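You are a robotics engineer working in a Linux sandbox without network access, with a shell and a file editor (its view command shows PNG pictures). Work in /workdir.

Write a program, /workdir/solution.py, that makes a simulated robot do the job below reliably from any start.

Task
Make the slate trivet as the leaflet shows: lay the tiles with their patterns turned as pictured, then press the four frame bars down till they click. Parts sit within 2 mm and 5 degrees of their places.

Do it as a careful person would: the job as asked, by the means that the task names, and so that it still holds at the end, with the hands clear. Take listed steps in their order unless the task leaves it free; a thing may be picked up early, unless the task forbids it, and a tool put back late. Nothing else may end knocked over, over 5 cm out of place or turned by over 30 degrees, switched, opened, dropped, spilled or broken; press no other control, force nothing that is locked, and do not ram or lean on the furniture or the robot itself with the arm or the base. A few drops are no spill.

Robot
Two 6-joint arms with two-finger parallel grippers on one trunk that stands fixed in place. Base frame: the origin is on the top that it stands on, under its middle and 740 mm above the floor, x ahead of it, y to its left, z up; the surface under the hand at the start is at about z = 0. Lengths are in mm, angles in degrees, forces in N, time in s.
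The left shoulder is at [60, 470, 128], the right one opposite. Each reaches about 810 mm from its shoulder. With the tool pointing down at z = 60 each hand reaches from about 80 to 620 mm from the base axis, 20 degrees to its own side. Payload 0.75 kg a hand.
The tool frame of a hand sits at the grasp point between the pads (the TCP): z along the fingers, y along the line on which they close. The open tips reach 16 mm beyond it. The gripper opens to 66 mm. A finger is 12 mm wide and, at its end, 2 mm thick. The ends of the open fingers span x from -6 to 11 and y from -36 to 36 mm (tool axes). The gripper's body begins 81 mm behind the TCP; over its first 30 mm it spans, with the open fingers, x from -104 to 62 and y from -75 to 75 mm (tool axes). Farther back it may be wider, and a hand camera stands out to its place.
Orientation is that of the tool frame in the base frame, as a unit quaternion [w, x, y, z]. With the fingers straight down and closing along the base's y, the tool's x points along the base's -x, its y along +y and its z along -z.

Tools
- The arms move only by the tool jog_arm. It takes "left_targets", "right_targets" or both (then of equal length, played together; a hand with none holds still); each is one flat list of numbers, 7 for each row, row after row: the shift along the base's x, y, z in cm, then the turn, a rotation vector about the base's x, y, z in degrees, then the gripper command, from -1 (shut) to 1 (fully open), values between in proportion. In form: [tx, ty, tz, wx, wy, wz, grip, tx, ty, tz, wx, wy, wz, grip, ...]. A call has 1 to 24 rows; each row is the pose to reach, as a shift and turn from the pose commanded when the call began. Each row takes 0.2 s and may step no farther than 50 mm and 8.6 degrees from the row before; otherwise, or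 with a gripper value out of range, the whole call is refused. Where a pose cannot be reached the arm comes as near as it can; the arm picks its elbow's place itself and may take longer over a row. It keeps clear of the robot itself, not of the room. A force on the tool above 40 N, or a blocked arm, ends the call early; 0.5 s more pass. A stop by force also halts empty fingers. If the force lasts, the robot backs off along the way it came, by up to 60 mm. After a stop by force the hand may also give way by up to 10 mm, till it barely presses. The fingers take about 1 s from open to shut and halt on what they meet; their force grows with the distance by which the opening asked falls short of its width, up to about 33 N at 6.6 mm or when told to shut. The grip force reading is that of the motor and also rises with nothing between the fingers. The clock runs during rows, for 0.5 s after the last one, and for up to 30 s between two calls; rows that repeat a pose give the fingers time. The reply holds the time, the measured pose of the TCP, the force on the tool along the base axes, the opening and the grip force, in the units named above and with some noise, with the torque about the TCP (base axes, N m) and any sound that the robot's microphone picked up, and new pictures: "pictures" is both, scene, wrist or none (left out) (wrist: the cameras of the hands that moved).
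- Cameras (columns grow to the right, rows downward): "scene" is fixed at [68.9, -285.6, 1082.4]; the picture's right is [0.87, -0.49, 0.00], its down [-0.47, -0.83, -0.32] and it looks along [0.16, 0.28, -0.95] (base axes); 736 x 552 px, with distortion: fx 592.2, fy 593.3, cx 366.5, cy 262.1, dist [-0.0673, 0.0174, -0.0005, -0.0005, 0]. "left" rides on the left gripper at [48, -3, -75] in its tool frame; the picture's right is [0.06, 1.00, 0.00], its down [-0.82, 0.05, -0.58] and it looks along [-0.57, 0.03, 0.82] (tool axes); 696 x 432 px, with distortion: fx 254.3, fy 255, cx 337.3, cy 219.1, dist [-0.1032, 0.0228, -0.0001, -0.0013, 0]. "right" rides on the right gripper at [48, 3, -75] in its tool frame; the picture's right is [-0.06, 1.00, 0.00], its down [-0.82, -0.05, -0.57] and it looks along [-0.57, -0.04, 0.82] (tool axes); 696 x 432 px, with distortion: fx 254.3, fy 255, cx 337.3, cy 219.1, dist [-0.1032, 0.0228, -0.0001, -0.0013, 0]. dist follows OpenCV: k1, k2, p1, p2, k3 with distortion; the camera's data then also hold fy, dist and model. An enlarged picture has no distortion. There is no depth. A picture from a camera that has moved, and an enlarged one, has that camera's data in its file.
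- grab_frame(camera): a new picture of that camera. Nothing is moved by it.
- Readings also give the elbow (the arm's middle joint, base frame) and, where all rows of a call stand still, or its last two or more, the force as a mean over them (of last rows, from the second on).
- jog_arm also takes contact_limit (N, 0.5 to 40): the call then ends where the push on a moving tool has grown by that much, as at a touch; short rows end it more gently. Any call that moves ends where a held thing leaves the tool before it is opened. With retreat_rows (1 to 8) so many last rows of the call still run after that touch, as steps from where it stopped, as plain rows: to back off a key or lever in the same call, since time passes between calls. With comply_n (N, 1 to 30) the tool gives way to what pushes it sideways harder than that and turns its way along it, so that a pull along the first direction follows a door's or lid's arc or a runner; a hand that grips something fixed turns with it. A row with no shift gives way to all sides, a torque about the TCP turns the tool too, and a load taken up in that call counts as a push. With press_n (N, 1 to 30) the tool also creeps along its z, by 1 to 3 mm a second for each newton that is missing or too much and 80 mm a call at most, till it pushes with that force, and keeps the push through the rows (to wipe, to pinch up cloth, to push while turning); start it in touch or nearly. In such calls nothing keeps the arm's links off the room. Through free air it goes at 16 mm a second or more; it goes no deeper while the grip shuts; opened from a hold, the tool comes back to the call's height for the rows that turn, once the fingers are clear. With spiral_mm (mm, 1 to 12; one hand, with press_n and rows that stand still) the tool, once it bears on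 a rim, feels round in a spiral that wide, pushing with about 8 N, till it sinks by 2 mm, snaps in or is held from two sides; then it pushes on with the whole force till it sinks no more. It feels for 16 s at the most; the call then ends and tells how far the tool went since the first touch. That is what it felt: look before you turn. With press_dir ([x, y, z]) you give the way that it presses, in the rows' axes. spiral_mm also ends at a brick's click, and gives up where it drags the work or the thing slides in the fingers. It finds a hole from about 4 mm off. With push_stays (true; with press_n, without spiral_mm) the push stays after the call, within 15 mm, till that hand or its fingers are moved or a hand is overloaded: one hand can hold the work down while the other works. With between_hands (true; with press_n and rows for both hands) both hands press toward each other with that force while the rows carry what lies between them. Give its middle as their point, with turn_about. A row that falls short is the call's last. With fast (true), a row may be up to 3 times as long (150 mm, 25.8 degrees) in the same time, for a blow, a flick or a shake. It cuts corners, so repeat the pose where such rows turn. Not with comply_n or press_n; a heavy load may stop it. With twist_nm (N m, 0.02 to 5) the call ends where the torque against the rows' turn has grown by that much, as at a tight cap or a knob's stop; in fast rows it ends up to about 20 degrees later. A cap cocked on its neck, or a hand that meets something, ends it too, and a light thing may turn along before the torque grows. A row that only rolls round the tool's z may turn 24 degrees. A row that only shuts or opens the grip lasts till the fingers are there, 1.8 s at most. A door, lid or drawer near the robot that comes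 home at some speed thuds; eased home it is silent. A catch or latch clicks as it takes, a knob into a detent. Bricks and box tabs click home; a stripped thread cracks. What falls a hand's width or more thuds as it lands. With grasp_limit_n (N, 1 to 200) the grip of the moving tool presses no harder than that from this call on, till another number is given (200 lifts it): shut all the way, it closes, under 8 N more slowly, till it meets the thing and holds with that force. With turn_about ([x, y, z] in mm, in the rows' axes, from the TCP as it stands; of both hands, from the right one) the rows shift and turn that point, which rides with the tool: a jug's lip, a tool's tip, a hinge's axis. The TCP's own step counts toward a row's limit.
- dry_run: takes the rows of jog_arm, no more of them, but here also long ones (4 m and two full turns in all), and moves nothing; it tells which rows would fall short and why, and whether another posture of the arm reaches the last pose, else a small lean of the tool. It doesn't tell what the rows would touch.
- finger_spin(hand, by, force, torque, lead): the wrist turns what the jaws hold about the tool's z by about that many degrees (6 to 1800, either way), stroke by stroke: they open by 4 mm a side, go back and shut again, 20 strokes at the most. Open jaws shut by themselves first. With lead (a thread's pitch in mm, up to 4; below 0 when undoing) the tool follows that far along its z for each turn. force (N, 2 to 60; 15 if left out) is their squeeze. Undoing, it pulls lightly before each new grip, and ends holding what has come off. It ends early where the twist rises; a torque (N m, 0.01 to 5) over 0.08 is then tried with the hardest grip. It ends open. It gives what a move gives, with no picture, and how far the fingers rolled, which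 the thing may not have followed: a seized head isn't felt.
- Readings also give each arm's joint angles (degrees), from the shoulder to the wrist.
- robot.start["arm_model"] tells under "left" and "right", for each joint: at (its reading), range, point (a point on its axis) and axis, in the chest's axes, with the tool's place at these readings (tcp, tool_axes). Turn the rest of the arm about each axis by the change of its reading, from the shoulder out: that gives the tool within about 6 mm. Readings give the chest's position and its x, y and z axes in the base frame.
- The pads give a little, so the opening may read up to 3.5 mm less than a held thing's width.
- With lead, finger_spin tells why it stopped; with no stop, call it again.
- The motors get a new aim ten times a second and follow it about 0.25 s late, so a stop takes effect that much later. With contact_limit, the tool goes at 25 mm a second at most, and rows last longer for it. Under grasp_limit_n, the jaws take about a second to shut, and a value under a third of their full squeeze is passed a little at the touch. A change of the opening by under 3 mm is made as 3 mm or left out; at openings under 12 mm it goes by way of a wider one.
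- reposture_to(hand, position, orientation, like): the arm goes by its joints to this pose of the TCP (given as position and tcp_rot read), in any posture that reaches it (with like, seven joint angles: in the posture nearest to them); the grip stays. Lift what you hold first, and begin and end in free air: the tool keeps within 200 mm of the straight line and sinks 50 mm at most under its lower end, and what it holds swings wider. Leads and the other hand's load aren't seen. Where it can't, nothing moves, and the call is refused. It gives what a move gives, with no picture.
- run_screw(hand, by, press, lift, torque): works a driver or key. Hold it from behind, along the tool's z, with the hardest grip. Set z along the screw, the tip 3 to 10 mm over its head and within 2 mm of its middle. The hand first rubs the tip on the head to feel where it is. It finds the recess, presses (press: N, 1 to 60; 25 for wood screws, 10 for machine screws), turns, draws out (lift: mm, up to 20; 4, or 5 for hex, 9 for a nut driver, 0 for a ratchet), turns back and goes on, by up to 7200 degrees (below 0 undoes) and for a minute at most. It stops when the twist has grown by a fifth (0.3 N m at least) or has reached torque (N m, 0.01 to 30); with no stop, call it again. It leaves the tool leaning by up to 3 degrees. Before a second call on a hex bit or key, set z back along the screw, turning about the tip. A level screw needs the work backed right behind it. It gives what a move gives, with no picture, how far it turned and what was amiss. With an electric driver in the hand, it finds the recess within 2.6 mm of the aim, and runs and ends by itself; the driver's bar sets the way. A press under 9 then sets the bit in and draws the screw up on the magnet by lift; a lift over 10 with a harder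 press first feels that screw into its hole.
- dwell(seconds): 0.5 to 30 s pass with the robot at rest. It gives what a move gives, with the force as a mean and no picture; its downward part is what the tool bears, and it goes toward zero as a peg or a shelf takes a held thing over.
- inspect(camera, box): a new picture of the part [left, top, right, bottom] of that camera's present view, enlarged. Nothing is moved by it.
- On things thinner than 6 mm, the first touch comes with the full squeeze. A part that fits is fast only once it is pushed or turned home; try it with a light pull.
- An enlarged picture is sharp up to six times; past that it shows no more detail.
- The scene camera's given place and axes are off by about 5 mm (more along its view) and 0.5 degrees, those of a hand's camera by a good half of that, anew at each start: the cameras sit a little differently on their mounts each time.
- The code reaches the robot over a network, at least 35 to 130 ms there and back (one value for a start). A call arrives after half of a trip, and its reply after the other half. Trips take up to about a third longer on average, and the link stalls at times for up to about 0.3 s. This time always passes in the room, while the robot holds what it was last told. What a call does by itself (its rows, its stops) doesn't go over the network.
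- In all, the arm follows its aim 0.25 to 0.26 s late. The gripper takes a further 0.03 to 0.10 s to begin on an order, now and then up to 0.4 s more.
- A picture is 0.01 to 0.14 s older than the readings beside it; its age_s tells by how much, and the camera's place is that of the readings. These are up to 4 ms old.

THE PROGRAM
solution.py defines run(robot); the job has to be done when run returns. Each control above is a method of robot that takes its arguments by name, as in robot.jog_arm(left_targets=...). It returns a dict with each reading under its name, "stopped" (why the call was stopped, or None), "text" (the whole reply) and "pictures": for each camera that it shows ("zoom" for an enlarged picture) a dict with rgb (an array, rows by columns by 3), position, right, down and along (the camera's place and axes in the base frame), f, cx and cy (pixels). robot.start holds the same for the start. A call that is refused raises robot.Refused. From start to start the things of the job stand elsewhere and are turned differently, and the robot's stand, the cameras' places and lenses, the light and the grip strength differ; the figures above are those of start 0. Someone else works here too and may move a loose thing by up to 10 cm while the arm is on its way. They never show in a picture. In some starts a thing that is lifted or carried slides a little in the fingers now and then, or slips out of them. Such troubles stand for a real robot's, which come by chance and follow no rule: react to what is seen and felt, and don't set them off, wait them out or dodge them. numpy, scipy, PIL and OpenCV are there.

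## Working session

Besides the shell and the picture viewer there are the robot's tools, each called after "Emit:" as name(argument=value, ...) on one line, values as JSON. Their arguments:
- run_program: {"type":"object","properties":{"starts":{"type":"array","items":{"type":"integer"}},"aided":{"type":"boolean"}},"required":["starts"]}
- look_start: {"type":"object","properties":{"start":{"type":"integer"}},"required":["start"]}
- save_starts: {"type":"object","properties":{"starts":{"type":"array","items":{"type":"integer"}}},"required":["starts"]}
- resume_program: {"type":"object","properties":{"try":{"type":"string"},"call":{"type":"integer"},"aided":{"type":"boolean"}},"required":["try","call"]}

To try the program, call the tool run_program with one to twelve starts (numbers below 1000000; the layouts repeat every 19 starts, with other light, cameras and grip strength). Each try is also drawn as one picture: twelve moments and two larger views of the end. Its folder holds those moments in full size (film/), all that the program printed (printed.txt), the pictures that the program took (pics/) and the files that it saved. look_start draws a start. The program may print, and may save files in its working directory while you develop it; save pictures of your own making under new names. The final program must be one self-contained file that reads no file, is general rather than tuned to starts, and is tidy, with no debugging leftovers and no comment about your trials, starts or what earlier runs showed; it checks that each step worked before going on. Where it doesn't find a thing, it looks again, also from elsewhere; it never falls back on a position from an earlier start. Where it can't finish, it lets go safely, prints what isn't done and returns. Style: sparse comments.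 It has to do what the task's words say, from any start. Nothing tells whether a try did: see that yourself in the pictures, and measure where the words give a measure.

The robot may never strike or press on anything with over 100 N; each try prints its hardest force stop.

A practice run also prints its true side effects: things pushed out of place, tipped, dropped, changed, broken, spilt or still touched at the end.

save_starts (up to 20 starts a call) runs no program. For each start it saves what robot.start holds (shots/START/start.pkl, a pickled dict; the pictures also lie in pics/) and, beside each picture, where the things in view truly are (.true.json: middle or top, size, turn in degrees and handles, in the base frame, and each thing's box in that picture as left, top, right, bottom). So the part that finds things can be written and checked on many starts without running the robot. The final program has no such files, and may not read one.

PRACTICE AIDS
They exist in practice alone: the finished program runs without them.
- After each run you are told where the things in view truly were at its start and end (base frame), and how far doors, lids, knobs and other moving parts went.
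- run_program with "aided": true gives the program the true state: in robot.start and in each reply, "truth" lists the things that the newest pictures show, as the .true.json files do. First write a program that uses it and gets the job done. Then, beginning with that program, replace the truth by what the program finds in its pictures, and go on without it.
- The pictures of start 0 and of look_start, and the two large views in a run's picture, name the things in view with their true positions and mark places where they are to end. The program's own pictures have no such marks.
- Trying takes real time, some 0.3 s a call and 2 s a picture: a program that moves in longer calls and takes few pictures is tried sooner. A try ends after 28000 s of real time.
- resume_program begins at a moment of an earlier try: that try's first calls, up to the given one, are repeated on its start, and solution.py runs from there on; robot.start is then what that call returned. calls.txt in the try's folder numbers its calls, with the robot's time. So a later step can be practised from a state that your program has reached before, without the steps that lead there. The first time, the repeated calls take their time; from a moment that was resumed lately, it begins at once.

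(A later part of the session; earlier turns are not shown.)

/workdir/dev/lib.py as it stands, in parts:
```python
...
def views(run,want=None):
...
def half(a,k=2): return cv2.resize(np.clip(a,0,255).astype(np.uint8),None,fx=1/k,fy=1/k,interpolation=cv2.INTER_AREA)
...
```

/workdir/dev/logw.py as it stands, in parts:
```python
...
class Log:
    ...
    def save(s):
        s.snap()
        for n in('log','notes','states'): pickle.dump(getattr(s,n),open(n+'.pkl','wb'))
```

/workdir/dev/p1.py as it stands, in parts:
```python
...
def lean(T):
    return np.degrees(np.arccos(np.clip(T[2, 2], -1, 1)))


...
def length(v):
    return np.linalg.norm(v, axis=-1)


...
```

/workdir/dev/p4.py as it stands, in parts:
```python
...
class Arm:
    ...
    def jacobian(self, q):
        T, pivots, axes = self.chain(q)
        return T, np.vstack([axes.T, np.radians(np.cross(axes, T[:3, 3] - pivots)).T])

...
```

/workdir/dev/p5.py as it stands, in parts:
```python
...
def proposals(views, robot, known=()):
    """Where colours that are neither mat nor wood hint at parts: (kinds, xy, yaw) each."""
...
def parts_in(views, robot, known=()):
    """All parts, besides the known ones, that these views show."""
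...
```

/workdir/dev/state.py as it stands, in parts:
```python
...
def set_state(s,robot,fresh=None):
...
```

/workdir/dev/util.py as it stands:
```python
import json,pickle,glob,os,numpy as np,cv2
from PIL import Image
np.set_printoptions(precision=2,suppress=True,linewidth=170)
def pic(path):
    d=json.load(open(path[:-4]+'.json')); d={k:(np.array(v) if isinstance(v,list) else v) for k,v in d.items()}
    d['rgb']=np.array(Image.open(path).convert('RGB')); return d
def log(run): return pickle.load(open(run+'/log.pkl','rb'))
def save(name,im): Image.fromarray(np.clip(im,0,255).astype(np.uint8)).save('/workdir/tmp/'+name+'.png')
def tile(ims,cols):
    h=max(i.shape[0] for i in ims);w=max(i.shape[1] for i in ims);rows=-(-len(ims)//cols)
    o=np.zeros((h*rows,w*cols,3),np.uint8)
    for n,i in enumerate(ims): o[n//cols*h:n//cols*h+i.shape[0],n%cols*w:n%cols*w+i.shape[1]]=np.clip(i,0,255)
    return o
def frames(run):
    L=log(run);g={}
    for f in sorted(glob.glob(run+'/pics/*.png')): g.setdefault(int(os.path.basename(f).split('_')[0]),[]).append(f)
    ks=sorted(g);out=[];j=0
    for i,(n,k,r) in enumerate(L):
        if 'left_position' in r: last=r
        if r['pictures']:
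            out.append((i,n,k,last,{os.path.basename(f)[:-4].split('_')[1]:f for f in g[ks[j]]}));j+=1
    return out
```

```bash
cd /workdir/runs; for r in 013_start15 013_start4; do echo == $r; grep -v "^\[.*\]   \(base\|part\|hold\|grasp\|width\|inward\|above\|relaxed\)" $r/printed.txt | cut -c1-130 | head -112; done
```

```text
== 013_start15
[2] fingers left 1.0 [-44.07  -0.77  89.04]
[4] fingers right 1.0 [-47.12   3.59  90.68]
[19] errors [-0.52  0.44 -0.59  1.75  0.9  -0.26 -0.16 -0.14  0.04 -0.16 -0.01  0.21  0.04  0.93 -0.    0.02  0.13 -1.44 12.13  0.
[34] errors [  1.25   0.36  -0.42  -3.74  -2.86   2.25   0.09  -0.09   0.18  -0.33  -0.05  -1.05   0.79   1.81  -0.02   0.01   0.1
[61] survey ['corner', 'corner', 'corner', 'corner', 'gray', 'gray', 'long', 'long', 'rust', 'rust', 'rust', 'rust', 'short', 'sho
[61] TAKE sun left 0.7 [-138.5   -58.74   -3.18] 1 grasp [ 0.  0. 90.] [0. 0. 0.] to [ 0. 26.  5.] True
[79]   down [ 2.27  1.88  0.17 -1.08  1.66  3.52] [-0.6  1.3  7.1]
[80]   slid [1. 0.] 1.5 [ 2.48  2.11 -0.41  0.06  0.37  2.03] [-2.9  2.2  1.2]
[81]   slid [-0. -1.] 1.5 [ 2.83  2.35  0.25  0.48 -1.16  2.44] [-2.6  6.6  5.1]
[86] LAID [-0.4  -0.32  0.12] [ 0.23 -0.66  0.11]
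[86] TAKE sun right 1.8 [  72.01 -263.47   -4.35] 1 grasp [0. 0. 0.] [0. 0. 0.] to [  0. -26.   5.] True
[107]   down [-2.4   2.67  0.1  -2.16 -1.8   3.7 ] [-2.4 -3.4  6.2]
[108]   slid [1. 0.] 1.5 [-2.65  2.57  0.08  0.65 -1.12  2.51] [-5.  -5.2  2.2]
[109]   slid [0. 1.] 1.5 [-2.72  2.65 -0.12  1.08  0.58  2.27] [ -5.2 -10.2   3.9]
[114] LAID [1.09 0.69 0.06] [ 0.34  0.41 -0.14]
[114] TAKE rust right 0.5 [-153.45   38.99   -6.8 ] 1 grasp [  0.   0. 180.] [0. 0. 0.] to [-52.  26.   5.] True
[132]   down [ 2.54  2.43 -0.07 -1.69  0.45  3.68] [ 1.  -1.3  9.8]
[133]   slid [1. 0.] 1.5 [ 2.63  2.43 -0.18  2.08 -0.96  3.88] [-1.2  2.2  0. ]
[138] LAID [0.04 0.04 0.19] [0.5  0.04 0.41]
[138] TAKE rust right 1.1 [ -18.71 -178.17   -5.66] 1 grasp [  0.   0. 180.] [0. 0. 0.] to [ 52. -26.   5.] True
[161]   down [-2.08 -2.68  0.16  1.61 -1.57  2.47] [-0.9 -0.4  5.2]
[162]   slid [-1. -0.] 1.5 [-2.16 -2.79 -0.17  0.32 -1.28  2.62] [5.7 5.2 1.7]
[163]   slid [-1. -0.] 3.0 [-2.28 -2.68 -0.18  0.   -1.63  2.67] [ 5.9  3.2 -0.5]
[164]   slid [0. 1.] 1.5 [-2.63 -2.59  0.01  0.27 -0.81  2.82] [-4.1 -6.8 -0.7]
[165]   slid [0. 1.] 3.0 [-2.75 -2.48 -0.01  0.54 -0.76  2.77] [-4.4 -9.9 -0.2]
[166]   slid [0. 1.] 5.0 [-2.76 -2.48  0.1   0.75 -0.86  2.87] [ -4.3 -13.9  -0.4]
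[167]   slid [-1. -0.] 1.5 [-2.51 -2.7   0.03  0.29 -0.96  2.56] [4.1 6.1 1.5]
[168]   slid [-1. -0.] 3.0 [-2.39 -2.8  -0.07  0.12 -1.22  2.51] [7.9 5.3 0.8]
[169]   slid [-1. -0.] 5.0 [-2.38 -2.8  -0.06 -0.87 -1.61  2.52] [8.7 5.1 2.3]
[170]   slid [0. 1.] 1.5 [-2.73 -2.59 -0.1  -1.53 -1.02  3.23] [-0.3 -2.2  0.6]
[171]   slid [0. 1.] 3.0 [-2.63 -2.7   0.35 -0.9  -0.65  4.17] [-0.6 -5.4 -0.8]
[172]   slid [0. 1.] 5.0 [-2.63 -2.7   0.35 -0.8  -0.65  4.37] [ -2.6 -10.8  -1.6]
[177] LAID [-0.2  -0.57  0.33] [0.47 0.3  0.68]
[177] TAKE rust right 4.6 [  -5.58 -415.65  -18.02] 0 grasp [0. 0. 0.] [0. 0. 0.] to [-52. -26.   5.] True
[198]   down [-1.94  2.33 -0.33 -1.52 -1.3   4.33] [0.3 0.  8.3]
[199]   down [-1.69  2.23 -0.55 -1.01 -0.81  3.97] [ 1.  -0.8 11.1]
[200]   slid [1. 0.] 1.5 [-1.98  2.44  0.24  0.18 -1.59  3.6 ] [-3.  -2.3  0.8]
[201]   slid [0. 1.] 1.5 [-2.29  2.54 -0.25 -0.52  0.98  2.73] [-1.3 -4.6 -0.1]
[202]   slid [1. 0.] 1.5 [-2.42  2.53 -0.03  0.5   0.63  2.21] [-4.3 -4.2  1.5]
[207] LAID [-0.26 -0.77 -0.14] [ 0.33 -0.63 -0.2 ]
[207] TAKE rust left 4.9 [-109.84  283.71   -5.08] 1 grasp [  0.   0. 180.] [0. 0. 0.] to [52. 26.  5.] True
[231]   down [ 2.43 -2.72  0.1   2.04  1.78  2.82] [ 1.3 -0.2  9.6]
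[232]   slid [-1. -0.] 1.5 [ 2.44 -2.61 -0.12 -2.39 -0.2   2.43] [ 4.8 -3.  -0.2]
[237] LAID [0.03 0.69 0.04] [-0.52  0.63 -0.75]
[237] TAKE gray left 1.0 [ 75.91 284.26  -5.76] 1 grasp [ 0.  0. 90.] [0. 0. 0.] to [ 0. 78.  5.] True
[253]   down [ 2.38  2.07  0.02 -1.25  1.94  2.74] [-0.5  0.6  7.4]
[254]   slid [1. 0.] 1.5 [ 2.52  2.72 -0.33 -0.34  2.02  2.98] [-5.4  2.9  1. ]
[255]   slid [1. 0.] 3.0 [ 2.61  2.64 -0.33 -0.02  1.95  3.07] [-7.3  3.2 -0.4]
[256]   slid [-0. -1.] 1.5 [ 2.62  2.64  0.23 -0.07 -0.35  2.66] [-1.   6.2  0.5]
[261] LAID [ 0.33  0.05 -0.12] [ 0.15 -0.61  0.39]
[261] TAKE gray right 1.1 [ -88.39 -180.32   -5.63] 2 grasp [ 0.  0. 90.] [0. 0. 0.] to [  0. -78.   5.] True
[281]   down [-2.26  2.2   0.03 -1.09 -2.21  3.72] [0.4 2.3 3.4]
[282]   slid [1. 0.] 1.5 [-2.39  2.59  0.15  0.46 -2.64  4.01] [-4.2 -3.4 -0.3]
[283]   slid [0. 1.] 1.5 [-2.26  2.5  -0.21 -0.98  2.37  6.4 ] [-2.  -4.9 -1.3]
[284]   slid [1. 0.] 1.5 [-2.29  2.17 -0.79  6.77 -0.77  7.48] [-1.  -2.1 -1.6]
[285]   slid [0. 1.] 1.5 [-2.33  2.65 -0.12  5.24  2.36  8.74] [ 0.3 -1.  -0.5]
[290] LAID [-0.1  -0.12 -0.04] [5.34 3.17 3.5 ]
[293]   touch [ 0.09 -0.12 -0.27  0.01  0.04  2.15] [-0.5 -0.2 12.8]
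[294]   drag [ 0.21 -0.14 -0.37 -0.61  0.07 -1.02] [5.2 4.7 4.1]
[295]   drag [-0.42  0.67  0.36 -9.37 -0.04 -2.86] [1.3 2.  0.4]
[299] NUDGED [-1.61 -0.55  0.18] [ 0.01 -0.47  1.48]
[299] TAKE corner right 3.7 [  76.82 -192.11   -4.17] 1 grasp [0. 0. 0.] [0. 0. 0.] to [ 52. -78.   5.] True
[316]   down [-2.27 -2.9  -0.15  2.3  -0.49  3.96] [0.1 0.6 8. ]
[317]   slid [-1. -0.] 1.5 [-2.58 -2.59 -0.32 -0.78 -0.68  3.31] [5.1 2.  1.1]
[318]   slid [0. 1.] 1.5 [-2.59 -2.59  0.   -0.66 -0.28  3.31] [-2.8 -7.3  1.6]
[319]   slid [0. 1.] 3.0 [-2.59 -2.59  0.   -0.36 -0.18  3.01] [ -3.9 -10.1   1.5]
[320]   slid [0. 1.] 5.0 [-2.59 -2.59  0.08 -0.38  0.62  3.1 ] [ -2.7 -11.4   0.4]
[326] LAID [ 1.15  1.17 -0.  ] [0.67 0.42 0.53]
[326] TAKE corner left 4.3 [ -8.29 180.56  -4.67] 5 grasp [0. 0. 0.] [0. 0. 0.] to [-52.  78.   5.] True
[345]   down [ 2.36  2.1   0.19 -1.    1.61  2.21] [0.3 0.2 8.4]
[346]   slid [1. 0.] 1.5 [ 2.43  2.51 -0.14 -0.09  1.09  2.65] [-3.7  2.9  1.8]
[347]   slid [-0. -1.] 1.5 [ 2.51  2.76  0.17 -0.96 -1.6   2.78] [-1.3  3.8  0.1]
[348]   slid [1. 0.] 1.5 [ 2.59  2.84 -0.08  0.14 -1.89  2.69] [-5.8  6.1  3.5]
[353] LAID [-1.19 -1.   -0.02] [-0.4  -0.33  0.69]
[353] TAKE corner left 4.1 [ -8.05 262.51  -5.15] 5 grasp [ 0.  0. 90.] [0. 0. 0.] to [52. 78.  5.] True
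[371]   down [ 2.03 -2.86  0.05  2.66  0.67  3.41] [-0.6  0.3 11.7]
[372]   slid [-1. -0.] 1.5 [ 2.53 -2.52  0.2  -1.68  0.17  3.36] [ 2.5 -0.4 -0.4]
[373]   slid [-0. -1.] 1.5 [ 2.29 -2.76  0.2  -1.69 -1.58  4.43] [-1.9  4.8 -0.8]
[378] LAID [-1.68  1.26 -0.06] [-0.44 -0.31  0.78]
[378] TAKE corner right 4.8 [ -83.45 -249.16   -2.94] 1 grasp [ 0.  0. 90.] [0. 0. 0.] to [-52. -78.   5.] True
[399]   down [-2.01  2.48  0.3  -1.65 -2.02  3.95] [-0.8 -1.3  8.3]
[400]   slid [1. 0.] 1.5 [-2.5   2.46  0.28  0.47 -1.6   3.43] [-3.9 -2.7  0.6]
[401]   slid [0. 1.] 1.5 [-2.75  2.69 -0.07  0.49 -0.99  3.26] [-2.  -6.4  1.7]
[402]   slid [0. 1.] 3.0 [-2.75  2.69  0.1   0.6  -0.79  3.26] [-2.2 -9.4  3.2]
[403]   slid [0. 1.] 5.0 [-2.84  2.77  0.01  0.58 -0.72  3.33] [ -4.2 -14.2  -0.6]
[404]   slid [0. 1.] 1.5 [-2.91  2.68  0.09  0.8  -0.72  3.06] [ 0.2 -1.6  9.3]
[405]   slid [0. 1.] 3.0 [-2.91  2.68  0.09  0.7  -0.62  3.26] [ -4.5 -12.5   3.6]
[406]   slid [0. 1.] 5.0 [-2.91  2.68  0.09  0.8  -0.62  3.26] [ -4.4 -13.3   1.8]
[411] LAID [ 1.18 -1.06 -0.05] [-0.67  0.44  0.64]
[411] TAKE short right 1.2 [ 108.91 -362.76   -5.04] 1 grasp [0. 0. 0.] [-12.6   0.    0. ] to [   0.  -114.4    6. ] True
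[427]   down [0.31 1.06 4.93 0.32 1.5  4.42] [0.1 1.8 1.9]
[432] LAID [ 0.48 -0.53  0.13  0.02  2.92  0.77]
[436]   press 2 [ 0.14 -0.38 -0.45  1.14 -1.33  2.81] [ 0.1 -0.2 15.6] 0
[437]   press 6 [ 0.03 -0.38 -0.33  0.64 -1.56  2.01] [ 0.1 -0.5 19.6] 0
[438]   press 10 [ 0.03 -0.38 -0.33  0.74 -1.56  2.01] [-0.4 -2.3 23.9] 0
[439]   press 14 [ 0.03 -0.38 -0.33  0.74 -1.56  2.01] [-1.6 -3.  29. ] 0
Traceback (most recent call last):
  File "solution.py", line 1458, in run
    else: j.work()
          ~~~~~~^^
  File "solution.py", line 1383, in work
    self.step(kind)
    ~~~~~~~~~^^^^^^
  File "solution.py", line 1363, in step
    self.press_bar(arm, part, place)
    ~~~~~~~~~~~~~~^^^^^^^^^^^^^^^^^^
  File "solution.py", line 1343, in press_bar
    arm.push(T, -Z * depth)
== 013_start4
[2] fingers left 0.95 [-43.53  -4.79  87.49]
[4] fingers right 1.0 [-41.58   4.72  91.28]
[20] errors [ 0.21  0.62 -0.65 -1.53  1.84  0.36 -0.06 -0.11  0.1  -0.    0.02 -0.21  1.03  1.24  0.    0.01 -0.18 -0.81  3.88  0.
[36] errors [ 0.18  0.65 -0.78 -0.09 -0.16  0.34  0.02 -0.07 -0.03  0.16 -0.01 -1.86  0.14  1.53 -0.01 -0.   -0.06 -3.16  2.94  0.
[63] survey ['corner', 'corner', 'corner', 'corner', 'gray', 'gray', 'long', 'long', 'rust', 'rust', 'rust', 'rust', 'short', 'sho
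[63] TAKE sun right 1.8 [  93.42 -284.94   -5.91] 3 grasp [0. 0. 0.] [0. 0. 0.] to [  0. -26.   5.] True
[84]   down [-2.34  2.09  0.33 -0.96 -1.67  2.75] [ 1.3  0.9 11.5]
[85]   slid [1. 0.] 1.5 [-2.67  2.41  0.33  1.36 -1.68  1.85] [-3.1 -2.1 -0.4]
[86]   slid [0. 1.] 1.5 [-2.99  2.57  0.01  1.67 -0.37  1.56] [-0.7 -4.4  5. ]
[87]   slid [0. 1.] 3.0 [-2.75  2.49  0.01  1.89  0.28  1.73] [ -4.2 -11.9   3.4]
[92] LAID [0.5  0.83 0.02] [0.51 0.43 0.02]
[120] survey ['corner', 'corner', 'corner', 'corner', 'gray', 'gray', 'long', 'rust', 'rust', 'rust', 'rust', 'short', 'short', 's
[147] survey ['corner', 'corner', 'corner', 'corner', 'gray', 'gray', 'long', 'rust', 'rust', 'rust', 'rust', 'short', 'short', 's
[174] survey ['corner', 'corner', 'corner', 'corner', 'gray', 'gray', 'long', 'rust', 'rust', 'rust', 'rust', 'short', 'short', 's
[201] survey ['corner', 'corner', 'corner', 'corner', 'gray', 'gray', 'long', 'rust', 'rust', 'rust', 'rust', 'short', 'short', 's
[228] survey ['corner', 'corner', 'corner', 'corner', 'gray', 'gray', 'long', 'rust', 'rust', 'rust', 'rust', 'short', 'short', 's
[255] survey ['corner', 'corner', 'corner', 'corner', 'gray', 'gray', 'long', 'rust', 'rust', 'rust', 'rust', 'short', 'short', 's
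[282] survey ['corner', 'corner', 'corner', 'corner', 'gray', 'gray', 'long', 'rust', 'rust', 'rust', 'rust', 'short', 'short', 's
[282] TAKE rust left 0.5 [-153.29    2.65   -7.27] 1 grasp [0. 0. 0.] [0. 0. 0.] to [-52.  26.   5.] True
[288] found again rust [ 5.53 69.93 -0.86]
[288] TAKE rust left 0.5 [-147.76   72.57   -8.14] 4 grasp [0. 0. 0.] [0. 0. 0.] to [-52.  26.   5.] True
[303]   down [ 2.17  2.53 -0.33 -2.6   1.93  3.72] [-0.8  1.5  3.9]
[304]   slid [1. 0.] 1.5 [2.16 2.2  0.5  6.55 3.75 7.32] [-1.2  3.1 -0.9]
[305]   slid [-0. -1.] 1.5 [ 1.49  2.31 -0.31  4.29 -3.23 11.52] [-1.3  2.1 -0.6]
[310] LAID [ 0.89 -0.87 -0.45] [ 3.97 -2.74  2.83]
[312]   touch [ 0.13 -0.06  0.   -0.78  0.52  1.26] [-1.6  4.1 12.1]
[313]   drag [ 0.1  -0.26  0.33  0.69  0.04 -1.36] [ 3.6 -3.8  4. ]
[314]   drag [ 0.1  -0.15  0.44 -0.44  0.52 -1.55] [ 4.1 -5.2  6.3]
[319] NUDGED [ 0.93 -4.29 -1.52] [ 1.66 -0.36  1.95]
[321]   touch [-0.18  0.02  0.   -0.83  0.38  0.45] [-2.1  2.2 11.9]
[322]   drag [-0.48 -0.28  0.37  0.73 -0.35  0.06] [ 4.4 -4.1  5.5]
[323]   drag [ -0.27   0.51  -0.79 -13.04  -2.93  -1.48] [ 0.6 -0.7  0.7]
[327] NUDGED [-1.02 -1.29  0.13] [ 0.07  0.35 -0.68]
[327] TAKE rust left 0.6 [ 71.66 180.84  -5.84] 1 grasp [ 0.  0. 90.] [0. 0. 0.] to [52. 26.  5.] True
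[344]   down [ 2.05 -3.04  0.4   3.33  0.84  6.04] [-0.2 -2.   0.8]
[345]   down [ 1.97 -2.95  0.39  3.2   0.31  2.81] [ 0.8 -1.5  1.8]
[346]   slid [-1. -0.] 1.5 [ 2.46 -2.5   0.4  -3.19 -1.9   4.64] [ 0.9  0.6 -1.1]
[351] LAID [-0.75  4.01  1.78] [-1.11 -0.22  1.6 ]
[353]   touch [ 0.08 -0.07  0.1  -1.01  1.48  1.73] [-3.6  4.2  8.2]
[354]   drag [ 0.19 -0.11  0.13 -0.33  0.19 -2.  ] [ 1.2 -3.5  3.7]
[355]   drag [ 0.33 -0.41  1.27 14.89 11.14 -1.59] [ 0.2 -0.4 -0.7]
[359] NUDGED [-0.35  0.48  0.13] [ 0.78 -0.04  0.23]
[359] TAKE rust right 4.3 [  90.46 -183.73   -7.77] 3 grasp [  0.   0. 180.] [0. 0. 0.] to [ 52. -26.   5.] True
[382]   down [-2.06 -2.79 -0.11  3.06 -1.4   2.49] [0.9 2.  9.3]
[383]   slid [-1. -0.] 1.5 [-1.95 -2.8  -0.45  1.96 -2.2   2.91] [4.4 2.2 0.4]
[384]   slid [-1. -0.] 3.0 [-2.06 -2.8  -0.57  1.76 -2.74  2.91] [8.6 6.3 1.9]
[385]   slid [-1. -0.] 5.0 [-2.06 -2.8  -0.8   0.76 -3.56  3.13] [ 6.8  0.9 -2.4]
[386]   slid [0. 1.] 1.5 [-2.29 -2.68  0.12  1.32  0.38  1.95] [-3.5 -4.4 -0.7]
[387]   slid [-1. -0.] 1.5 [-2.29 -2.79  0.12  1.15 -0.01  1.18] [5.4 4.6 1.9]
[388]   slid [-1. -0.] 3.0 [-2.06 -3.02  0.12  1.11 -0.04  1.03] [5.5 3.3 2.6]
[389]   slid [-1. -0.] 5.0 [-2.06 -2.91  0.24  0.99 -0.22  1.21] [ 9.2  4.5 -1. ]
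[390]   slid [0. 1.] 1.5 [-2.75 -2.45  0.35  1.15  0.28  1.29] [-3.3 -6.1  2.5]
[395] LAID [-0.2   0.03  0.05] [-0.24 -0.61  0.13]
[395] TAKE rust right 4.5 [ -13.76 -406.9   -17.79] 1 grasp [0. 0. 0.] [0. 0. 0.] to [-52. -26.   5.] True
[415]   down [-2.38  2.25 -0.12 -1.66 -1.65  2.57] [-0.2  0.7  9.1]
[416]   slid [1. 0.] 1.5 [-2.73  2.48  0.11  0.78 -2.    2.86] [-3.9 -3.4  2.7]
[417]   slid [0. 1.] 1.5 [-2.62  2.71 -0.12 -0.39  0.05  1.76] [-0.4 -3.5  0.6]
[418]   slid [1. 0.] 1.5 [-2.62  2.6  -0.01  0.65 -0.07  1.15] [-3.4 -1.6  1.2]
[423] LAID [-0.59 -0.42 -0.09] [ 0.25 -0.52 -0.08]
[423] TAKE gray right 0.4 [  16.3  -171.74   -6.91] 1 grasp [ 0.  0. 90.] [0. 0. 0.] to [  0. -78.   5.] True
[440]   down [-2.42  2.53  0.33 -2.22 -1.47  2.56] [ 0.6 -0.9  6.6]
[441]   slid [1. 0.] 1.5 [-2.51  2.61  0.17  1.54 -1.53  1.54] [-3.  -2.7  1.4]
[442]   slid [0. 1.] 1.5 [-2.58  2.53 -0.15  1.92 -0.55  1.34] [-2.8 -7.7  3.4]
[443]   slid [0. 1.] 3.0 [-2.59  2.53 -0.15  2.02 -0.46  1.33] [ -5.4 -11.7   5.3]
[444]   slid [0. 1.] 5.0 [-2.67  2.61 -0.15  2.   -0.48  1.34] [ -5.  -13.8   3.3]
[445]   slid [0. 1.] 1.5 [-2.67  2.61 -0.15  2.   -0.48  1.24] [-0.4 -2.1  6.2]
[446]   slid [0. 1.] 3.0 [-2.83  2.61 -0.15  2.   -0.42  1.25] [ -4.8 -12.    5.6]
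[447]   slid [0. 1.] 5.0 [-2.91  2.69 -0.15  2.07 -0.35  1.35] [ -5.5 -15.    4.5]
[452] LAID [0.04 0.13 0.02] [0.07 0.53 0.13]
[452] TAKE gray left 1.3 [ 84.47 253.4   -5.57] 1 grasp [ 0.  0. 90.] [0. 0. 0.] to [ 0. 78.  5.] True
[470]   down [ 2.14  2.21  0.01 -2.52  0.9   2.26] [-0.8  0.3  6.5]
[471]   slid [1. 0.] 1.5 [ 2.55  2.45 -0.46 -0.82  0.24  1.77] [-4.6  3.   1.3]
[472]   slid [1. 0.] 3.0 [ 2.47  2.37 -0.38  0.58 -1.38  1.46] [-6.3  4.9  3.8]
[477] LAID [-0.21  0.39  0.1 ] [ 0.56 -0.57  0.45]
[477] TAKE corner left 3.8 [ -8.64 181.01  -3.3 ] 5 grasp [0. 0. 0.] [0. 0. 0.] to [-52.  78.   5.] True
[493]   down [ 2.39  2.27  0.11 -1.4   1.84  3.9 ] [ 0.1 -0.9  5.2]
[494]   slid [1. 0.] 1.5 [ 2.8   2.51 -0.12  1.55  2.36  4.57] [-5.5  3.7 -0.3]
[495]   slid [-0. -1.] 1.5 [ 2.32  2.5   0.12  0.1  -3.65  6.27] [-2.   2.8 -0.3]
[500] LAID [-5.44 -0.99 -1.05] [-0.01 -1.84  2.79]
[502]   touch [-0.03 -0.04 -0.19 -1.11  0.16  0.5 ] [-1.6  1.  12.3]
[503]   drag [-0.15 -0.16 -0.39 -0.31  2.41 -1.72] [ 1.3 -1.9  2.3]
[507] NUDGED [-0.94 -0.95  0.55] [-0.08  0.57  1.56]
[507] TAKE corner right 4.4 [ -71.33 -255.23   -7.44] 6 grasp [0. 0. 0.] [0. 0. 0.] to [ 52. -78.   5.] True
[530]   down [-2.39 -2.63  0.38  2.13 -1.31  1.53] [0.5 1.5 6.6]
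[531]   slid [-1. -0.] 1.5 [-2.23 -2.46 -0.19  1.31 -1.47  1.61] [5.5 3.  4.6]
[532]   slid [-1. -0.] 3.0 [-2.07 -2.63 -0.11  1.07 -1.62  1.71] [7.3 4.3 2.3]
[533]   slid [-1. -0.] 5.0 [-2.31 -2.54 -0.11  0.34 -1.88  1.84] [9.9 2.9 0.4]
[534]   slid [0. 1.] 1.5 [-2.71 -2.3   0.06  0.68 -0.89  2.06] [-3.1 -5.7  0.9]
[535]   slid [0. 1.] 3.0 [-3.04 -2.14  0.38  0.98 -0.49  1.98] [ -3.2 -10.1   2.4]
[536]   slid [0. 1.] 5.0 [-2.63 -2.38  0.7   2.2   0.31  1.93] [ -1.6 -10.    3.7]
[537]   slid [-1. -0.] 1.5 [-2.39 -2.62 -0.19  1.73 -0.31  1.92] [7.3 4.5 1.6]
[538]   slid [-1. -0.] 3.0 [-2.47 -2.54 -0.43  0.28 -1.62  2.15] [ 8.   2.6 -0.7]
[539]   slid [-1. -0.] 5.0 [-2.39 -2.62 -0.11  0.26 -1.79  2.15] [11.3  4.4  0.1]
[540]   slid [0. 1.] 1.5 [-2.71 -2.46  0.3   0.56 -0.69  1.87] [-3.2 -5.3  1.7]
[541]   slid [0. 1.] 3.0 [-2.79 -2.38  0.38  0.75 -0.51  1.87] [-1.6 -7.8  2.3]
[542]   slid [0. 1.] 5.0 [-2.63 -2.38  0.54  1.37  0.22  1.74] [ -1.2 -11.1  -1.1]
[547] LAID [ 3.33  0.85 -0.39] [ 0.23 -0.1   2.31]
[549]   touch [ 0.23 -0.2   0.27 -0.96 -0.8  -0.93] [-0.3 -0.8  5.8]
[550]   drag [ 0.24 -0.24 -0.25 -0.89 -0.   -0.09] [5.2 2.7 3.7]
[554] NUDGED [ 4.77  0.42 -0.16] [-0.79 -0.13  1.87]
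[557]   touch [ 0.03 -0.12  0.38 -0.63  0.16 -0.87] [-1.3 -2.7 11.1]
[558]   drag [ 0.07  0.09  0.55  0.16  0.29 -0.02] [-5.9 -5.5  9.4]
[559]   drag [ 0.23 -0.07  0.56  2.5   0.82  0.05] [-5.9 -2.7  5.2]
[563] NUDGED [ 5.2  -0.52 -0.57] [ 0.12 -0.14  2.29]
[566]   touch [-0.18 -0.2   0.05 -0.71 -0.92 -1.41] [-2.5 -2.6 11.1]
[567]   drag [-0.   -0.16 -0.22  0.18 -0.02  0.01] [ 0.8 -1.3 10.5]
[568]   drag [ 0.07 -0.23  0.19  0.24  0.11  0.01] [ 1.8 -3.3 12.1]
[569]   drag [-0.01 -0.31  0.51 -0.81  1.3   0.42] [ 3.1 -4.5  7.9]
[573] NUDGED [0.78 1.82 0.22] [0.04 0.24 1.92]
[573] TAKE corner right 4.6 [ -60.62 -331.29   -5.04] 3 grasp [ 0.  0. 90.] [0. 0. 0.] to [-52. -78.   5.] True
[592]   down [-2.2   2.55  0.37 -0.69 -1.69  2.4 ] [ 0.1 -0.6  5.8]
[593]   slid [1. 0.] 1.5 [-2.36  2.71  0.13  1.94 -1.46  1.99] [-5.4 -2.5  0.6]
```

```bash
cd /workdir/runs; python3 - <<'E'
import pickle,collections
for r in('013_start15','013_start4'):
    L=pickle.load(open(r+'/log.pkl','rb'));K=collections.defaultdict(list)
    for i,(n,k,x) in enumerate(L):
        for key in x: K[key].append(i)
    print({k:(v if len(v)<30 else len(v)) for k,v in K.items()})
    for i,(n,k,x) in enumerate(L):
        for l in x.get('text','').split('\n'):
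            if 'sound' in l or 'hear' in l or 'clic' in l or 'thud' in l: print(i,l)
E
```

```text
{'stopped': 441, 'text': 441, 'time_s': 347, 'left_position': 347, 'left_tcp_rot': 347, 'left_force': 347, 'left_wrist_torque': 347, 'left_grip_width': 347, 'left_grasp_force': 347, 'left_joint angles': 347, 'left_elbow': 347, 'right_position': 347, 'right_tcp_rot': 347, 'right_force': 347, 'right_wrist_torque': 347, 'right_grip_width': 347, 'right_grasp_force': 347, 'right_joint angles': 347, 'right_elbow': 347, 'chest position': 347, 'chest axes': 347, 'arm_model': [0], 'pictures': 441, 'left_mean force': 90, 'right_mean force': 90, "left joints allow a turn about the tool's z of": 125, '2.36 times; it has an f, cx and cy of its own': [2, 4], "right joints allow a turn about the tool's z of": 221, '1.84 times; it has an f, cx and cy of its own': [9, 11, 14, 16, 19, 24, 26, 29, 31, 34], '1.82 times; it has an f, cx and cy of its own': [37, 40, 43, 46, 51, 54, 57, 60], '1.80 times; it has an f, cx and cy of its own': [38, 41, 44, 47, 52, 55, 58, 61], '1.65 times; it has an f, cx and cy of its own': 63, '1.47 times; it has an f, cx and cy of its own': [413], '1.34 times; it has an f, cx and cy of its own': [423, 425], 'heard': [437], 'stops so far': [440], 'stopped in row 5 (right hand)': [440]}
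437 heard: snap
{'stopped': 716, 'text': 716, 'time_s': 497, 'left_position': 497, 'left_tcp_rot': 497, 'left_force': 497, 'left_wrist_torque': 497, 'left_grip_width': 497, 'left_grasp_force': 497, 'left_joint angles': 497, 'left_elbow': 497, 'right_position': 497, 'right_tcp_rot': 497, 'right_force': 497, 'right_wrist_torque': 497, 'right_grip_width': 497, 'right_grasp_force': 497, 'right_joint angles': 497, 'right_elbow': 497, 'chest position': 497, 'chest axes': 497, 'arm_model': [0], 'pictures': 716, 'left_mean force': 140, 'right_mean force': 140, "left joints allow a turn about the tool's z of": 220, '2.36 times; it has an f, cx and cy of its own': [2, 4], "right joints allow a turn about the tool's z of": 276, '1.84 times; it has an f, cx and cy of its own': [10, 12, 15, 17, 20, 26, 28, 31, 33, 36], '1.82 times; it has an f, cx and cy of its own': 64, '1.80 times; it has an f, cx and cy of its own': 64, '1.65 times; it has an f, cx and cy of its own': 71, '1.14 times; it has an f, cx and cy of its own': [288], '1.47 times; it has an f, cx and cy of its own': [645, 678, 709], '1.34 times; it has an f, cx and cy of its own': [654, 656, 686, 688], 'heard': [667, 699]}
667 heard: snap
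699 heard: snap
```

```bash
cd /workdir/dev; cat > /workdir/tmp/v.py <<'E'
import sys;sys.path.insert(0,'/workdir/dev')
from lib import *
V={v.n['index']:v for v in views('/workdir/runs/013_start4',['lay','pick','check'])}
save('a',tile([V[i].rgb for i in(654,688,695,709)],2))
V=views('/workdir/runs/013_start4',['survey'])[:16]
P=parts_in(V,V[0].n['placed']);odd,thin,best=proposals.dbg
for h in proposals(V,V[0].n['placed']): print(h)
for p in P: print(p.kind,p.T[:3,3],round(lean(p.T)),round(p.score,2))
save('b',np.vstack([half(tile([v.rgb for v in V[8:16]],4),2),cv2.copyMakeBorder(np.stack([odd*255,thin*255,best*120],-1),0,0,0,1392-odd.shape[1],0)]))
E
python3 /workdir/tmp/v.py
```

```text
(['rust'], array([  90.5, -184.5]), np.float32(-19.95078))
(['rust'], array([  93.5, -285. ]), np.float32(39.428387))
(['rust'], array([ 71., 180.]), np.float32(0.8811613))
(['rust'], array([-152.5,    3. ]), np.float32(20.024176))
(['rust'], array([ 90.5, 253.5]), np.float32(-3.4505136))
(['rust'], array([  17. , -172.5]), np.float32(-3.9370663))
(['rust'], array([ -13., -402.]), np.float32(3.3281252))
(['rust'], array([ -71.5, -256.5]), np.float32(26.007858))
(['rust'], array([ -59.5, -333. ]), np.float32(-5.3963604))
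(['rust'], array([ -8.5, 180. ]), np.float32(1.9527785))
(['rust'], array([-92.5, 295.5]), np.float32(-23.849241))
(['rust'], array([-218.5,  -72. ]), np.float32(-5.062643))
(['short'], array([  91.25, -344.25]), 0.0)
(['short'], array([ 41.36, 339.26]), -17.650123596191406)
(['long'], array([-171.52,  233.43]), -86.26860046386719)
(['long'], array([-192.55, -150.87]), 66.03750991821289)
rust [  90.34 -183.7    -5.74] 2 1.25
sun [  93.42 -284.94   -5.91] 3 1.2
rust [ 72.51 180.15  -7.81] 3 1.27
rust [-153.04    3.62   -5.11] 1 1.27
gray [ 85.51 253.67  -7.68] 1 1.29
gray [  16.4  -171.72   -5.29] 1 1.23
rust [ -12.46 -407.84  -19.26] 1 1.25
corner [ -71.4  -254.87   -4.26] 2 1.29
corner [ -59.98 -331.09   -3.73] 3 1.29
corner [ -8.68 181.07  -2.84] 4 1.23
corner [-92.56 295.39  -0.91] 1 1.27
short [  89.75 -343.23   -3.6 ] 0 1.26
short [ 40.16 338.51  -3.06] 2 1.27
long [-171.58  233.52   -7.22] 3 1.17
long [-194.5  -152.48   -7.27] 11 1.25
```

View /workdir/tmp/a.png

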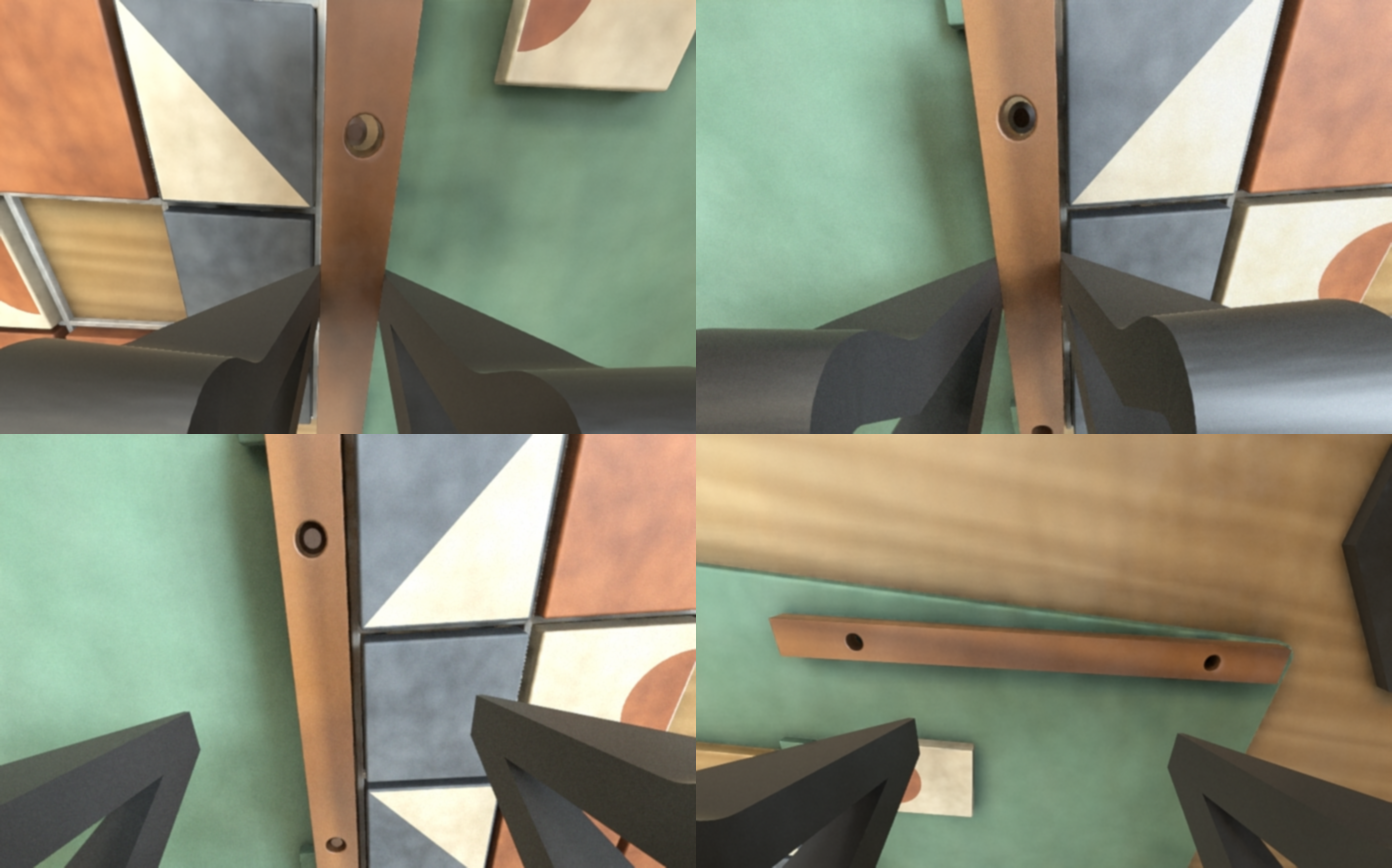

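View /workdir/tmp/b.png

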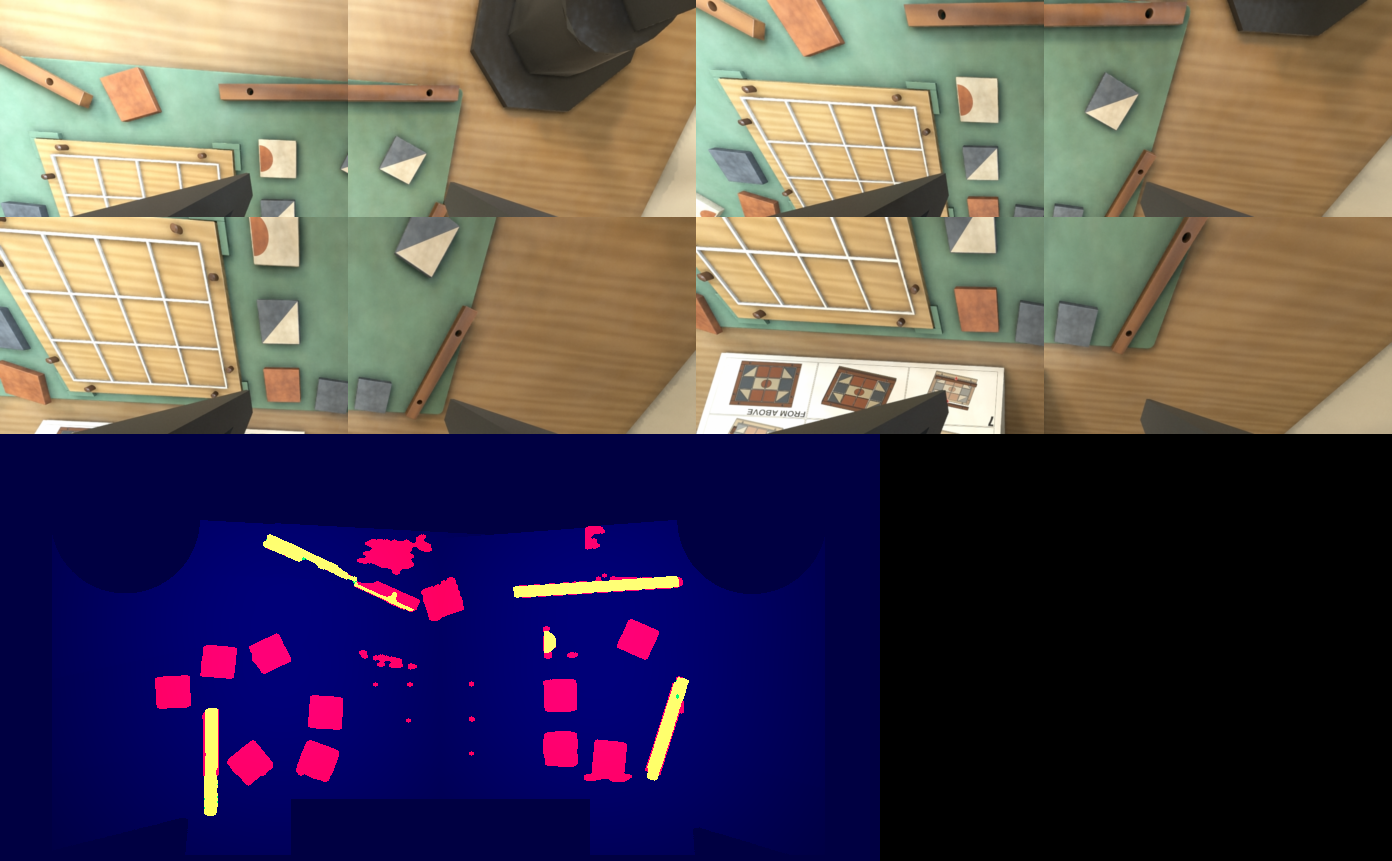

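```bash
cd /workdir/dev; cat > /workdir/tmp/f.py <<'E'
import sys;sys.path.insert(0,'/workdir/dev')
from lib import *
for r in sys.argv[1:]:
    S=pickle.load(open(f'/workdir/runs/{r}/states.pkl','rb'));L=log(f'/workdir/runs/{r}');ks=sorted(S)
    for a,side in enumerate(('left','right')):
        E=[[] for _ in range(6)];N=[[] for _ in range(6)]
        for i in ks[1:-1]:
            if L[i+1][0]!='jog_arm' or side+'_targets' not in L[i+1][1]: continue
            A,B=S[i]['arms'][a],S[i+1]['arms'][a]
            if abs(A['slack']).max()>0 or len(L[i+1][1][side+'_targets'])>7*10: continue
            d=B['q']-A['q'];e=B['q']-(B['aim']-A['bias'])
            if abs(d).max()>12 or length(B['force'])>6: continue
            for k in range(6):
                if abs(d[k])>0.8: E[k].append(e[k]*np.sign(d[k]))
        print(r,side,' | '.join(f'{len(x)} {np.median(x):+.2f} ±{np.std(x):.2f}' if x else '-' for x in E))
E
python3 /workdir/tmp/f.py 011_start15 013_start15 013_start4
```

```text
011_start15 left 4 +0.13 ±0.17 | 15 -0.05 ±0.31 | 31 +0.18 ±0.66 | 6 +0.15 ±0.10 | 27 +0.07 ±0.34 | 11 +0.16 ±0.23
011_start15 right 10 +0.27 ±0.39 | 29 -0.20 ±0.75 | 51 +0.21 ±0.56 | 16 +0.07 ±0.14 | 51 +0.05 ±0.44 | 18 +0.16 ±0.52
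013_start15 left 11 +0.09 ±0.15 | 28 -0.03 ±0.35 | 36 -0.05 ±0.47 | 14 +0.03 ±0.15 | 37 +0.07 ±0.30 | 16 +0.23 ±0.32
013_start15 right 16 +0.09 ±0.49 | 40 -0.06 ±0.53 | 56 +0.11 ±0.50 | 14 +0.03 ±0.11 | 58 +0.01 ±0.40 | 20 +0.20 ±0.66
013_start4 left 19 +0.05 ±0.17 | 45 -0.06 ±0.29 | 63 +0.07 ±0.37 | 18 +0.05 ±0.14 | 71 +0.08 ±0.34 | 28 +0.17 ±0.28
013_start4 right 23 +0.18 ±0.23 | 45 +0.02 ±0.32 | 69 +0.09 ±0.35 | 19 +0.05 ±0.24 | 74 +0.09 ±0.30 | 35 +0.25 ±0.38
```

```bash
cd /workdir/dev; cat > /workdir/tmp/f.py <<'E'
import sys;sys.path.insert(0,'/workdir/dev')
from lib import *
r=sys.argv[1];S=pickle.load(open(f'/workdir/runs/{r}/states.pkl','rb'));L=log(f'/workdir/runs/{r}')
for i in range(int(sys.argv[2]),int(sys.argv[3])):
    if L[i][0]!='jog_arm': continue
    j=set_state(S[i],None);a=j.active;rows=np.array(L[i][1][a.side+'_targets']).reshape(-1,7)
    J=a.jacobian(a.q)[1];F=np.array(L[i][2].get(a.side+'_mean force',a.force));tq=J[:3].T@L[i][2][a.side+'_wrist_torque']+np.degrees(J[3:]).T@F/1000
    print(i,'q',a.q,'aim-q',a.aim-a.q,'slack',a.slack,'tq',tq,'F',F,'row',rows[-1,:3]*10,len(rows),'p',np.array(L[i][2][a.side+'_position']))
E
python3 /workdir/tmp/f.py 013_start4 296 309;echo; python3 /workdir/tmp/f.py 013_start15 276 288
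```

```text
296 q [62.98 32.98 71.89  2.66 76.96 62.75] aim-q [ 0.01 -0.17 -1.15  0.08  0.54 -0.  ] slack [0. 0. 0. 0. 0. 0.] tq [0.44 0.84 0.65 0.11 0.1  0.03] F [-1.2  0.3 -1.7] row [-2.42 -1.65  5.96] 4 p [277.5  23.1  70.9]
298 q [63.51 32.88 74.97  0.74 72.87 63.36] aim-q [-0.11 -0.42 -0.8   0.24  0.35 -0.09] slack [0. 0. 0. 0. 0. 0.] tq [-0.2   0.75  0.07 -0.11 -0.32 -0.03] F [ 1.  -1.  -1.8] row [  1.55   2.43 -14.48] 5 p [278.8  24.9  56. ]
300 q [63.53 32.78 76.54  0.69 71.25 63.37] aim-q [-0.06 -0.36 -1.24 -0.04  0.47  0.12] slack [0. 0. 0. 0. 0. 0.] tq [-0.27  0.53 -0.07 -0.08 -0.29  0.02] F [ 1.1 -1.1 -1.3] row [ 0.28  0.62 -5.26] 5 p [277.8  27.   49.1]
301 q [63.54 32.73 76.17 -0.01 70.95 63.83] aim-q [-0.01 -0.38 -1.14  0.33  0.69 -0.13] slack [0. 0. 0. 0. 0. 0.] tq [-0.03  0.35 -0.65 -0.02 -0.66  0.03] F [ 1.5 -3.  -1.2] row [ 1.36 -1.27  1.93] 4 p [281.2  25.3  51.3]
302 q [63.64 32.71 76.23  0.37 71.48 63.59] aim-q [-0.07 -0.39 -1.09  0.31  0.37 -0.13] slack [-0.12  0.6   0.35 -0.09 -0.2   0.1 ] tq [-0.56  0.5  -0.92 -0.14 -0.9   0.04] F [ 3.1 -3.9 -1.6] row [-2.03  0.37 -0.33] 4 p [278.3  26.2  51.2]
303 q [63.58 32.74 77.06  0.53 70.05 63.23] aim-q [-0.18  0.73 -0.89  0.04  0.1   0.36] slack [-0.12  0.6  -0.35 -0.15  0.2  -0.15] tq [ 0.07 -1.28 -0.05  0.12  0.58 -0.05] F [-1.17  2.27  3.13] row [  1.33   1.68 -15.14] 7 p [278.6  25.7  46.8]
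304 q [62.67 32.88 76.1   0.21 70.73 63.24] aim-q [-0.25  0.78 -1.44  0.11  0.4  -0.23] slack [ 0.12  0.6  -0.35  0.15  0.2  -0.15] tq [-0.13  0.45  1.13 -0.01  0.65  0.03] F [-1.44  3.25 -0.47] row [10.22  0.54  5.9 ] 5 p [287.7  27.5  50.4]
305 q [63.09 33.23 74.62  0.64 71.29 62.72] aim-q [ 0.16  1.2  -2.17  0.25  1.11 -0.15] slack [0. 0. 0. 0. 0. 0.] tq [ 0.    0.64  1.2  -0.05  0.64 -0.01] F [-1.52  3.06 -0.87] row [-5.6  -9.28  4.25] 5 p [285.5  20.6  54.7]
306 q [63.05 33.19 74.41  0.75 71.6  62.66] aim-q [-0.04 -0.35 -0.88  0.21  0.07 -0.06] slack [0. 0. 0. 0. 0. 0.] tq [-0.1   0.39 -0.45 -0.08 -0.51  0.01] F [ 1.4 -2.4 -1.1] row [1.24 1.6  8.65] 2 p [285.5  20.5  56.1]
307 q [63.03 32.76 75.14  0.86 71.09 62.48] aim-q [-0.09 -0.19 -1.15  0.09  0.38  0.04] slack [0. 0. 0. 0. 0. 0.] tq [ 0.35 -0.46 -0.83  0.09 -0.45 -0.01] F [ 0.4 -2.3  0.6] row [0.02 1.5  0.  ] 6 p [284.7  21.7  56.2]
308 q [63.02 31.99 73.62  0.53 73.48 62.94] aim-q [-0.11 -0.04 -1.3   0.32  0.5  -0.32] slack [0. 0. 0. 0. 0. 0.] tq [-0.09  0.88  0.33 -0.12 -0.2  -0.04] F [ 0.5 -0.4 -2. ] row [ 0.55  0.19 13.88] 6 p [285.8  22.1  70.5]

277 q [ 53.26  32.67  76.03   3.88  77.39 -36.86] aim-q [ 0.39 -0.29  0.19 -0.79 -0.89  0.32] slack [0. 0. 0. 0. 0. 0.] tq [ 0.23  0.44  0.64  0.05  0.26 -0.03] F [-1.3 -1.1 -0.8] row [ 0.9  -1.48 -7.21] 5 p [333.6 -81.2  53.9]
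278 q [ 53.32  33.25  76.09   3.96  77.33 -37.25] aim-q [ 0.4  -0.47 -0.1  -0.87 -0.82  0.37] slack [0. 0. 0. 0. 0. 0.] tq [ 0.16  0.26  0.07  0.05 -0.03  0.03] F [-0.1  0.5 -0.5] row [-0.06  0.85 -2.25] 4 p [332.5 -81.5  48.8]
279 q [ 53.45  33.22  76.15   3.85  77.19 -36.93] aim-q [ 0.28 -0.62 -0.46 -0.85 -0.61  0.09] slack [0. 0. 0. 0. 0. 0.] tq [ 0.03  0.11 -0.4  -0.01 -0.32 -0.01] F [ 1.1  1.6 -0.4] row [1.02 1.13 2.89] 4 p [332.  -80.9  48.7]
280 q [ 53.35  33.18  75.55   3.98  77.5  -37.68] aim-q [ 0.26 -0.72 -0.21 -0.95 -0.71  0.57] slack [-0.11  0.6   0.35 -0.15 -0.2   0.15] tq [ 0.11  0.44 -0.2   0.09 -0.37  0.02] F [ 0.8  1.6 -1.2] row [1.52 0.49 2.99] 4 p [333.6 -79.4  52. ]
281 q [ 53.28  33.14  76.52   3.73  76.24 -37.27] aim-q [ 0.2   0.35  0.08 -0.96 -0.96  0.78] slack [-0.12  0.6  -0.35 -0.15  0.2  -0.15] tq [ 0.25 -0.91 -0.8  -0.03 -0.17 -0.07] F [0.44 1.25 1.77] row [  0.04  -3.38 -15.06] 7 p [334.4 -80.8  47.3]
282 q [ 53.    33.47  75.89   3.97  76.87 -37.74] aim-q [-0.43  0.23 -0.9  -1.38 -0.59  0.67] slack [ 0.12  0.6  -0.35  0.15  0.2   0.15] tq [ 0.72  0.57  1.66  0.2   1.   -0.  ] F [-4.34 -3.52 -0.42] row [ 9.39 -1.12  5.94] 5 p [336.  -81.1  47.7]
283 q [ 53.46  33.84  74.75   4.01  77.49 -36.93] aim-q [ 0.63  0.29 -0.63 -0.82 -0.83  0.39] slack [-0.12  0.6  -0.35 -0.15  0.2   0.15] tq [-0.28  0.62  1.48 -0.19  0.8  -0.02] F [-2.24 -4.28 -0.79] row [-10.52  10.81   0.64] 5 p [334.7 -76.2  50.1]
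284 q [ 52.65  34.04  74.18   3.68  77.69 -37.07] aim-q [ 0.22  0.24 -0.73 -1.08 -0.44  0.59] slack [ 0.12  0.6  -0.35  0.15  0.2  -0.15] tq [0.2  0.59 1.24 0.07 0.68 0.01] F [-2.57 -2.77 -0.73] row [10.7  -6.31  2.01] 5 p [342.3 -79.3  51.1]
285 q [ 52.85  34.52  73.08   4.05  78.62 -37.63] aim-q [ 0.67  0.12 -0.55 -0.89 -0.87  0.23] slack [0. 0. 0. 0. 0. 0.] tq [-0.33  0.23  0.65 -0.12  0.45  0.01] F [-0.63 -2.01 -0.05] row [-4.53  6.37  1.45] 5 p [340.9 -76.1  52.5]
286 q [ 52.83  34.53  73.06   4.05  78.75 -37.81] aim-q [ 0.28 -0.73 -0.19 -0.96 -0.84  0.75] slack [0. 0. 0. 0. 0. 0.] tq [ 0.44  0.84  0.76  0.07  0.16 -0.02] F [-1.5 -0.6 -1.7] row [ 2.23 -3.11  5.59] 2 p [340.8 -76.5  52.6]
287 q [ 52.83  34.51  73.27   4.17  78.42 -37.54] aim-q [ 0.43 -0.89 -0.1  -1.07 -0.64  0.62] slack [0. 0. 0. 0. 0. 0.] tq [-0.08 -0.2  -0.86 -0.03 -0.54  0.  ] F [2.  2.5 0.1] row [-1.49  0.    0.05] 6 p [340.6 -76.2  51.7]
```

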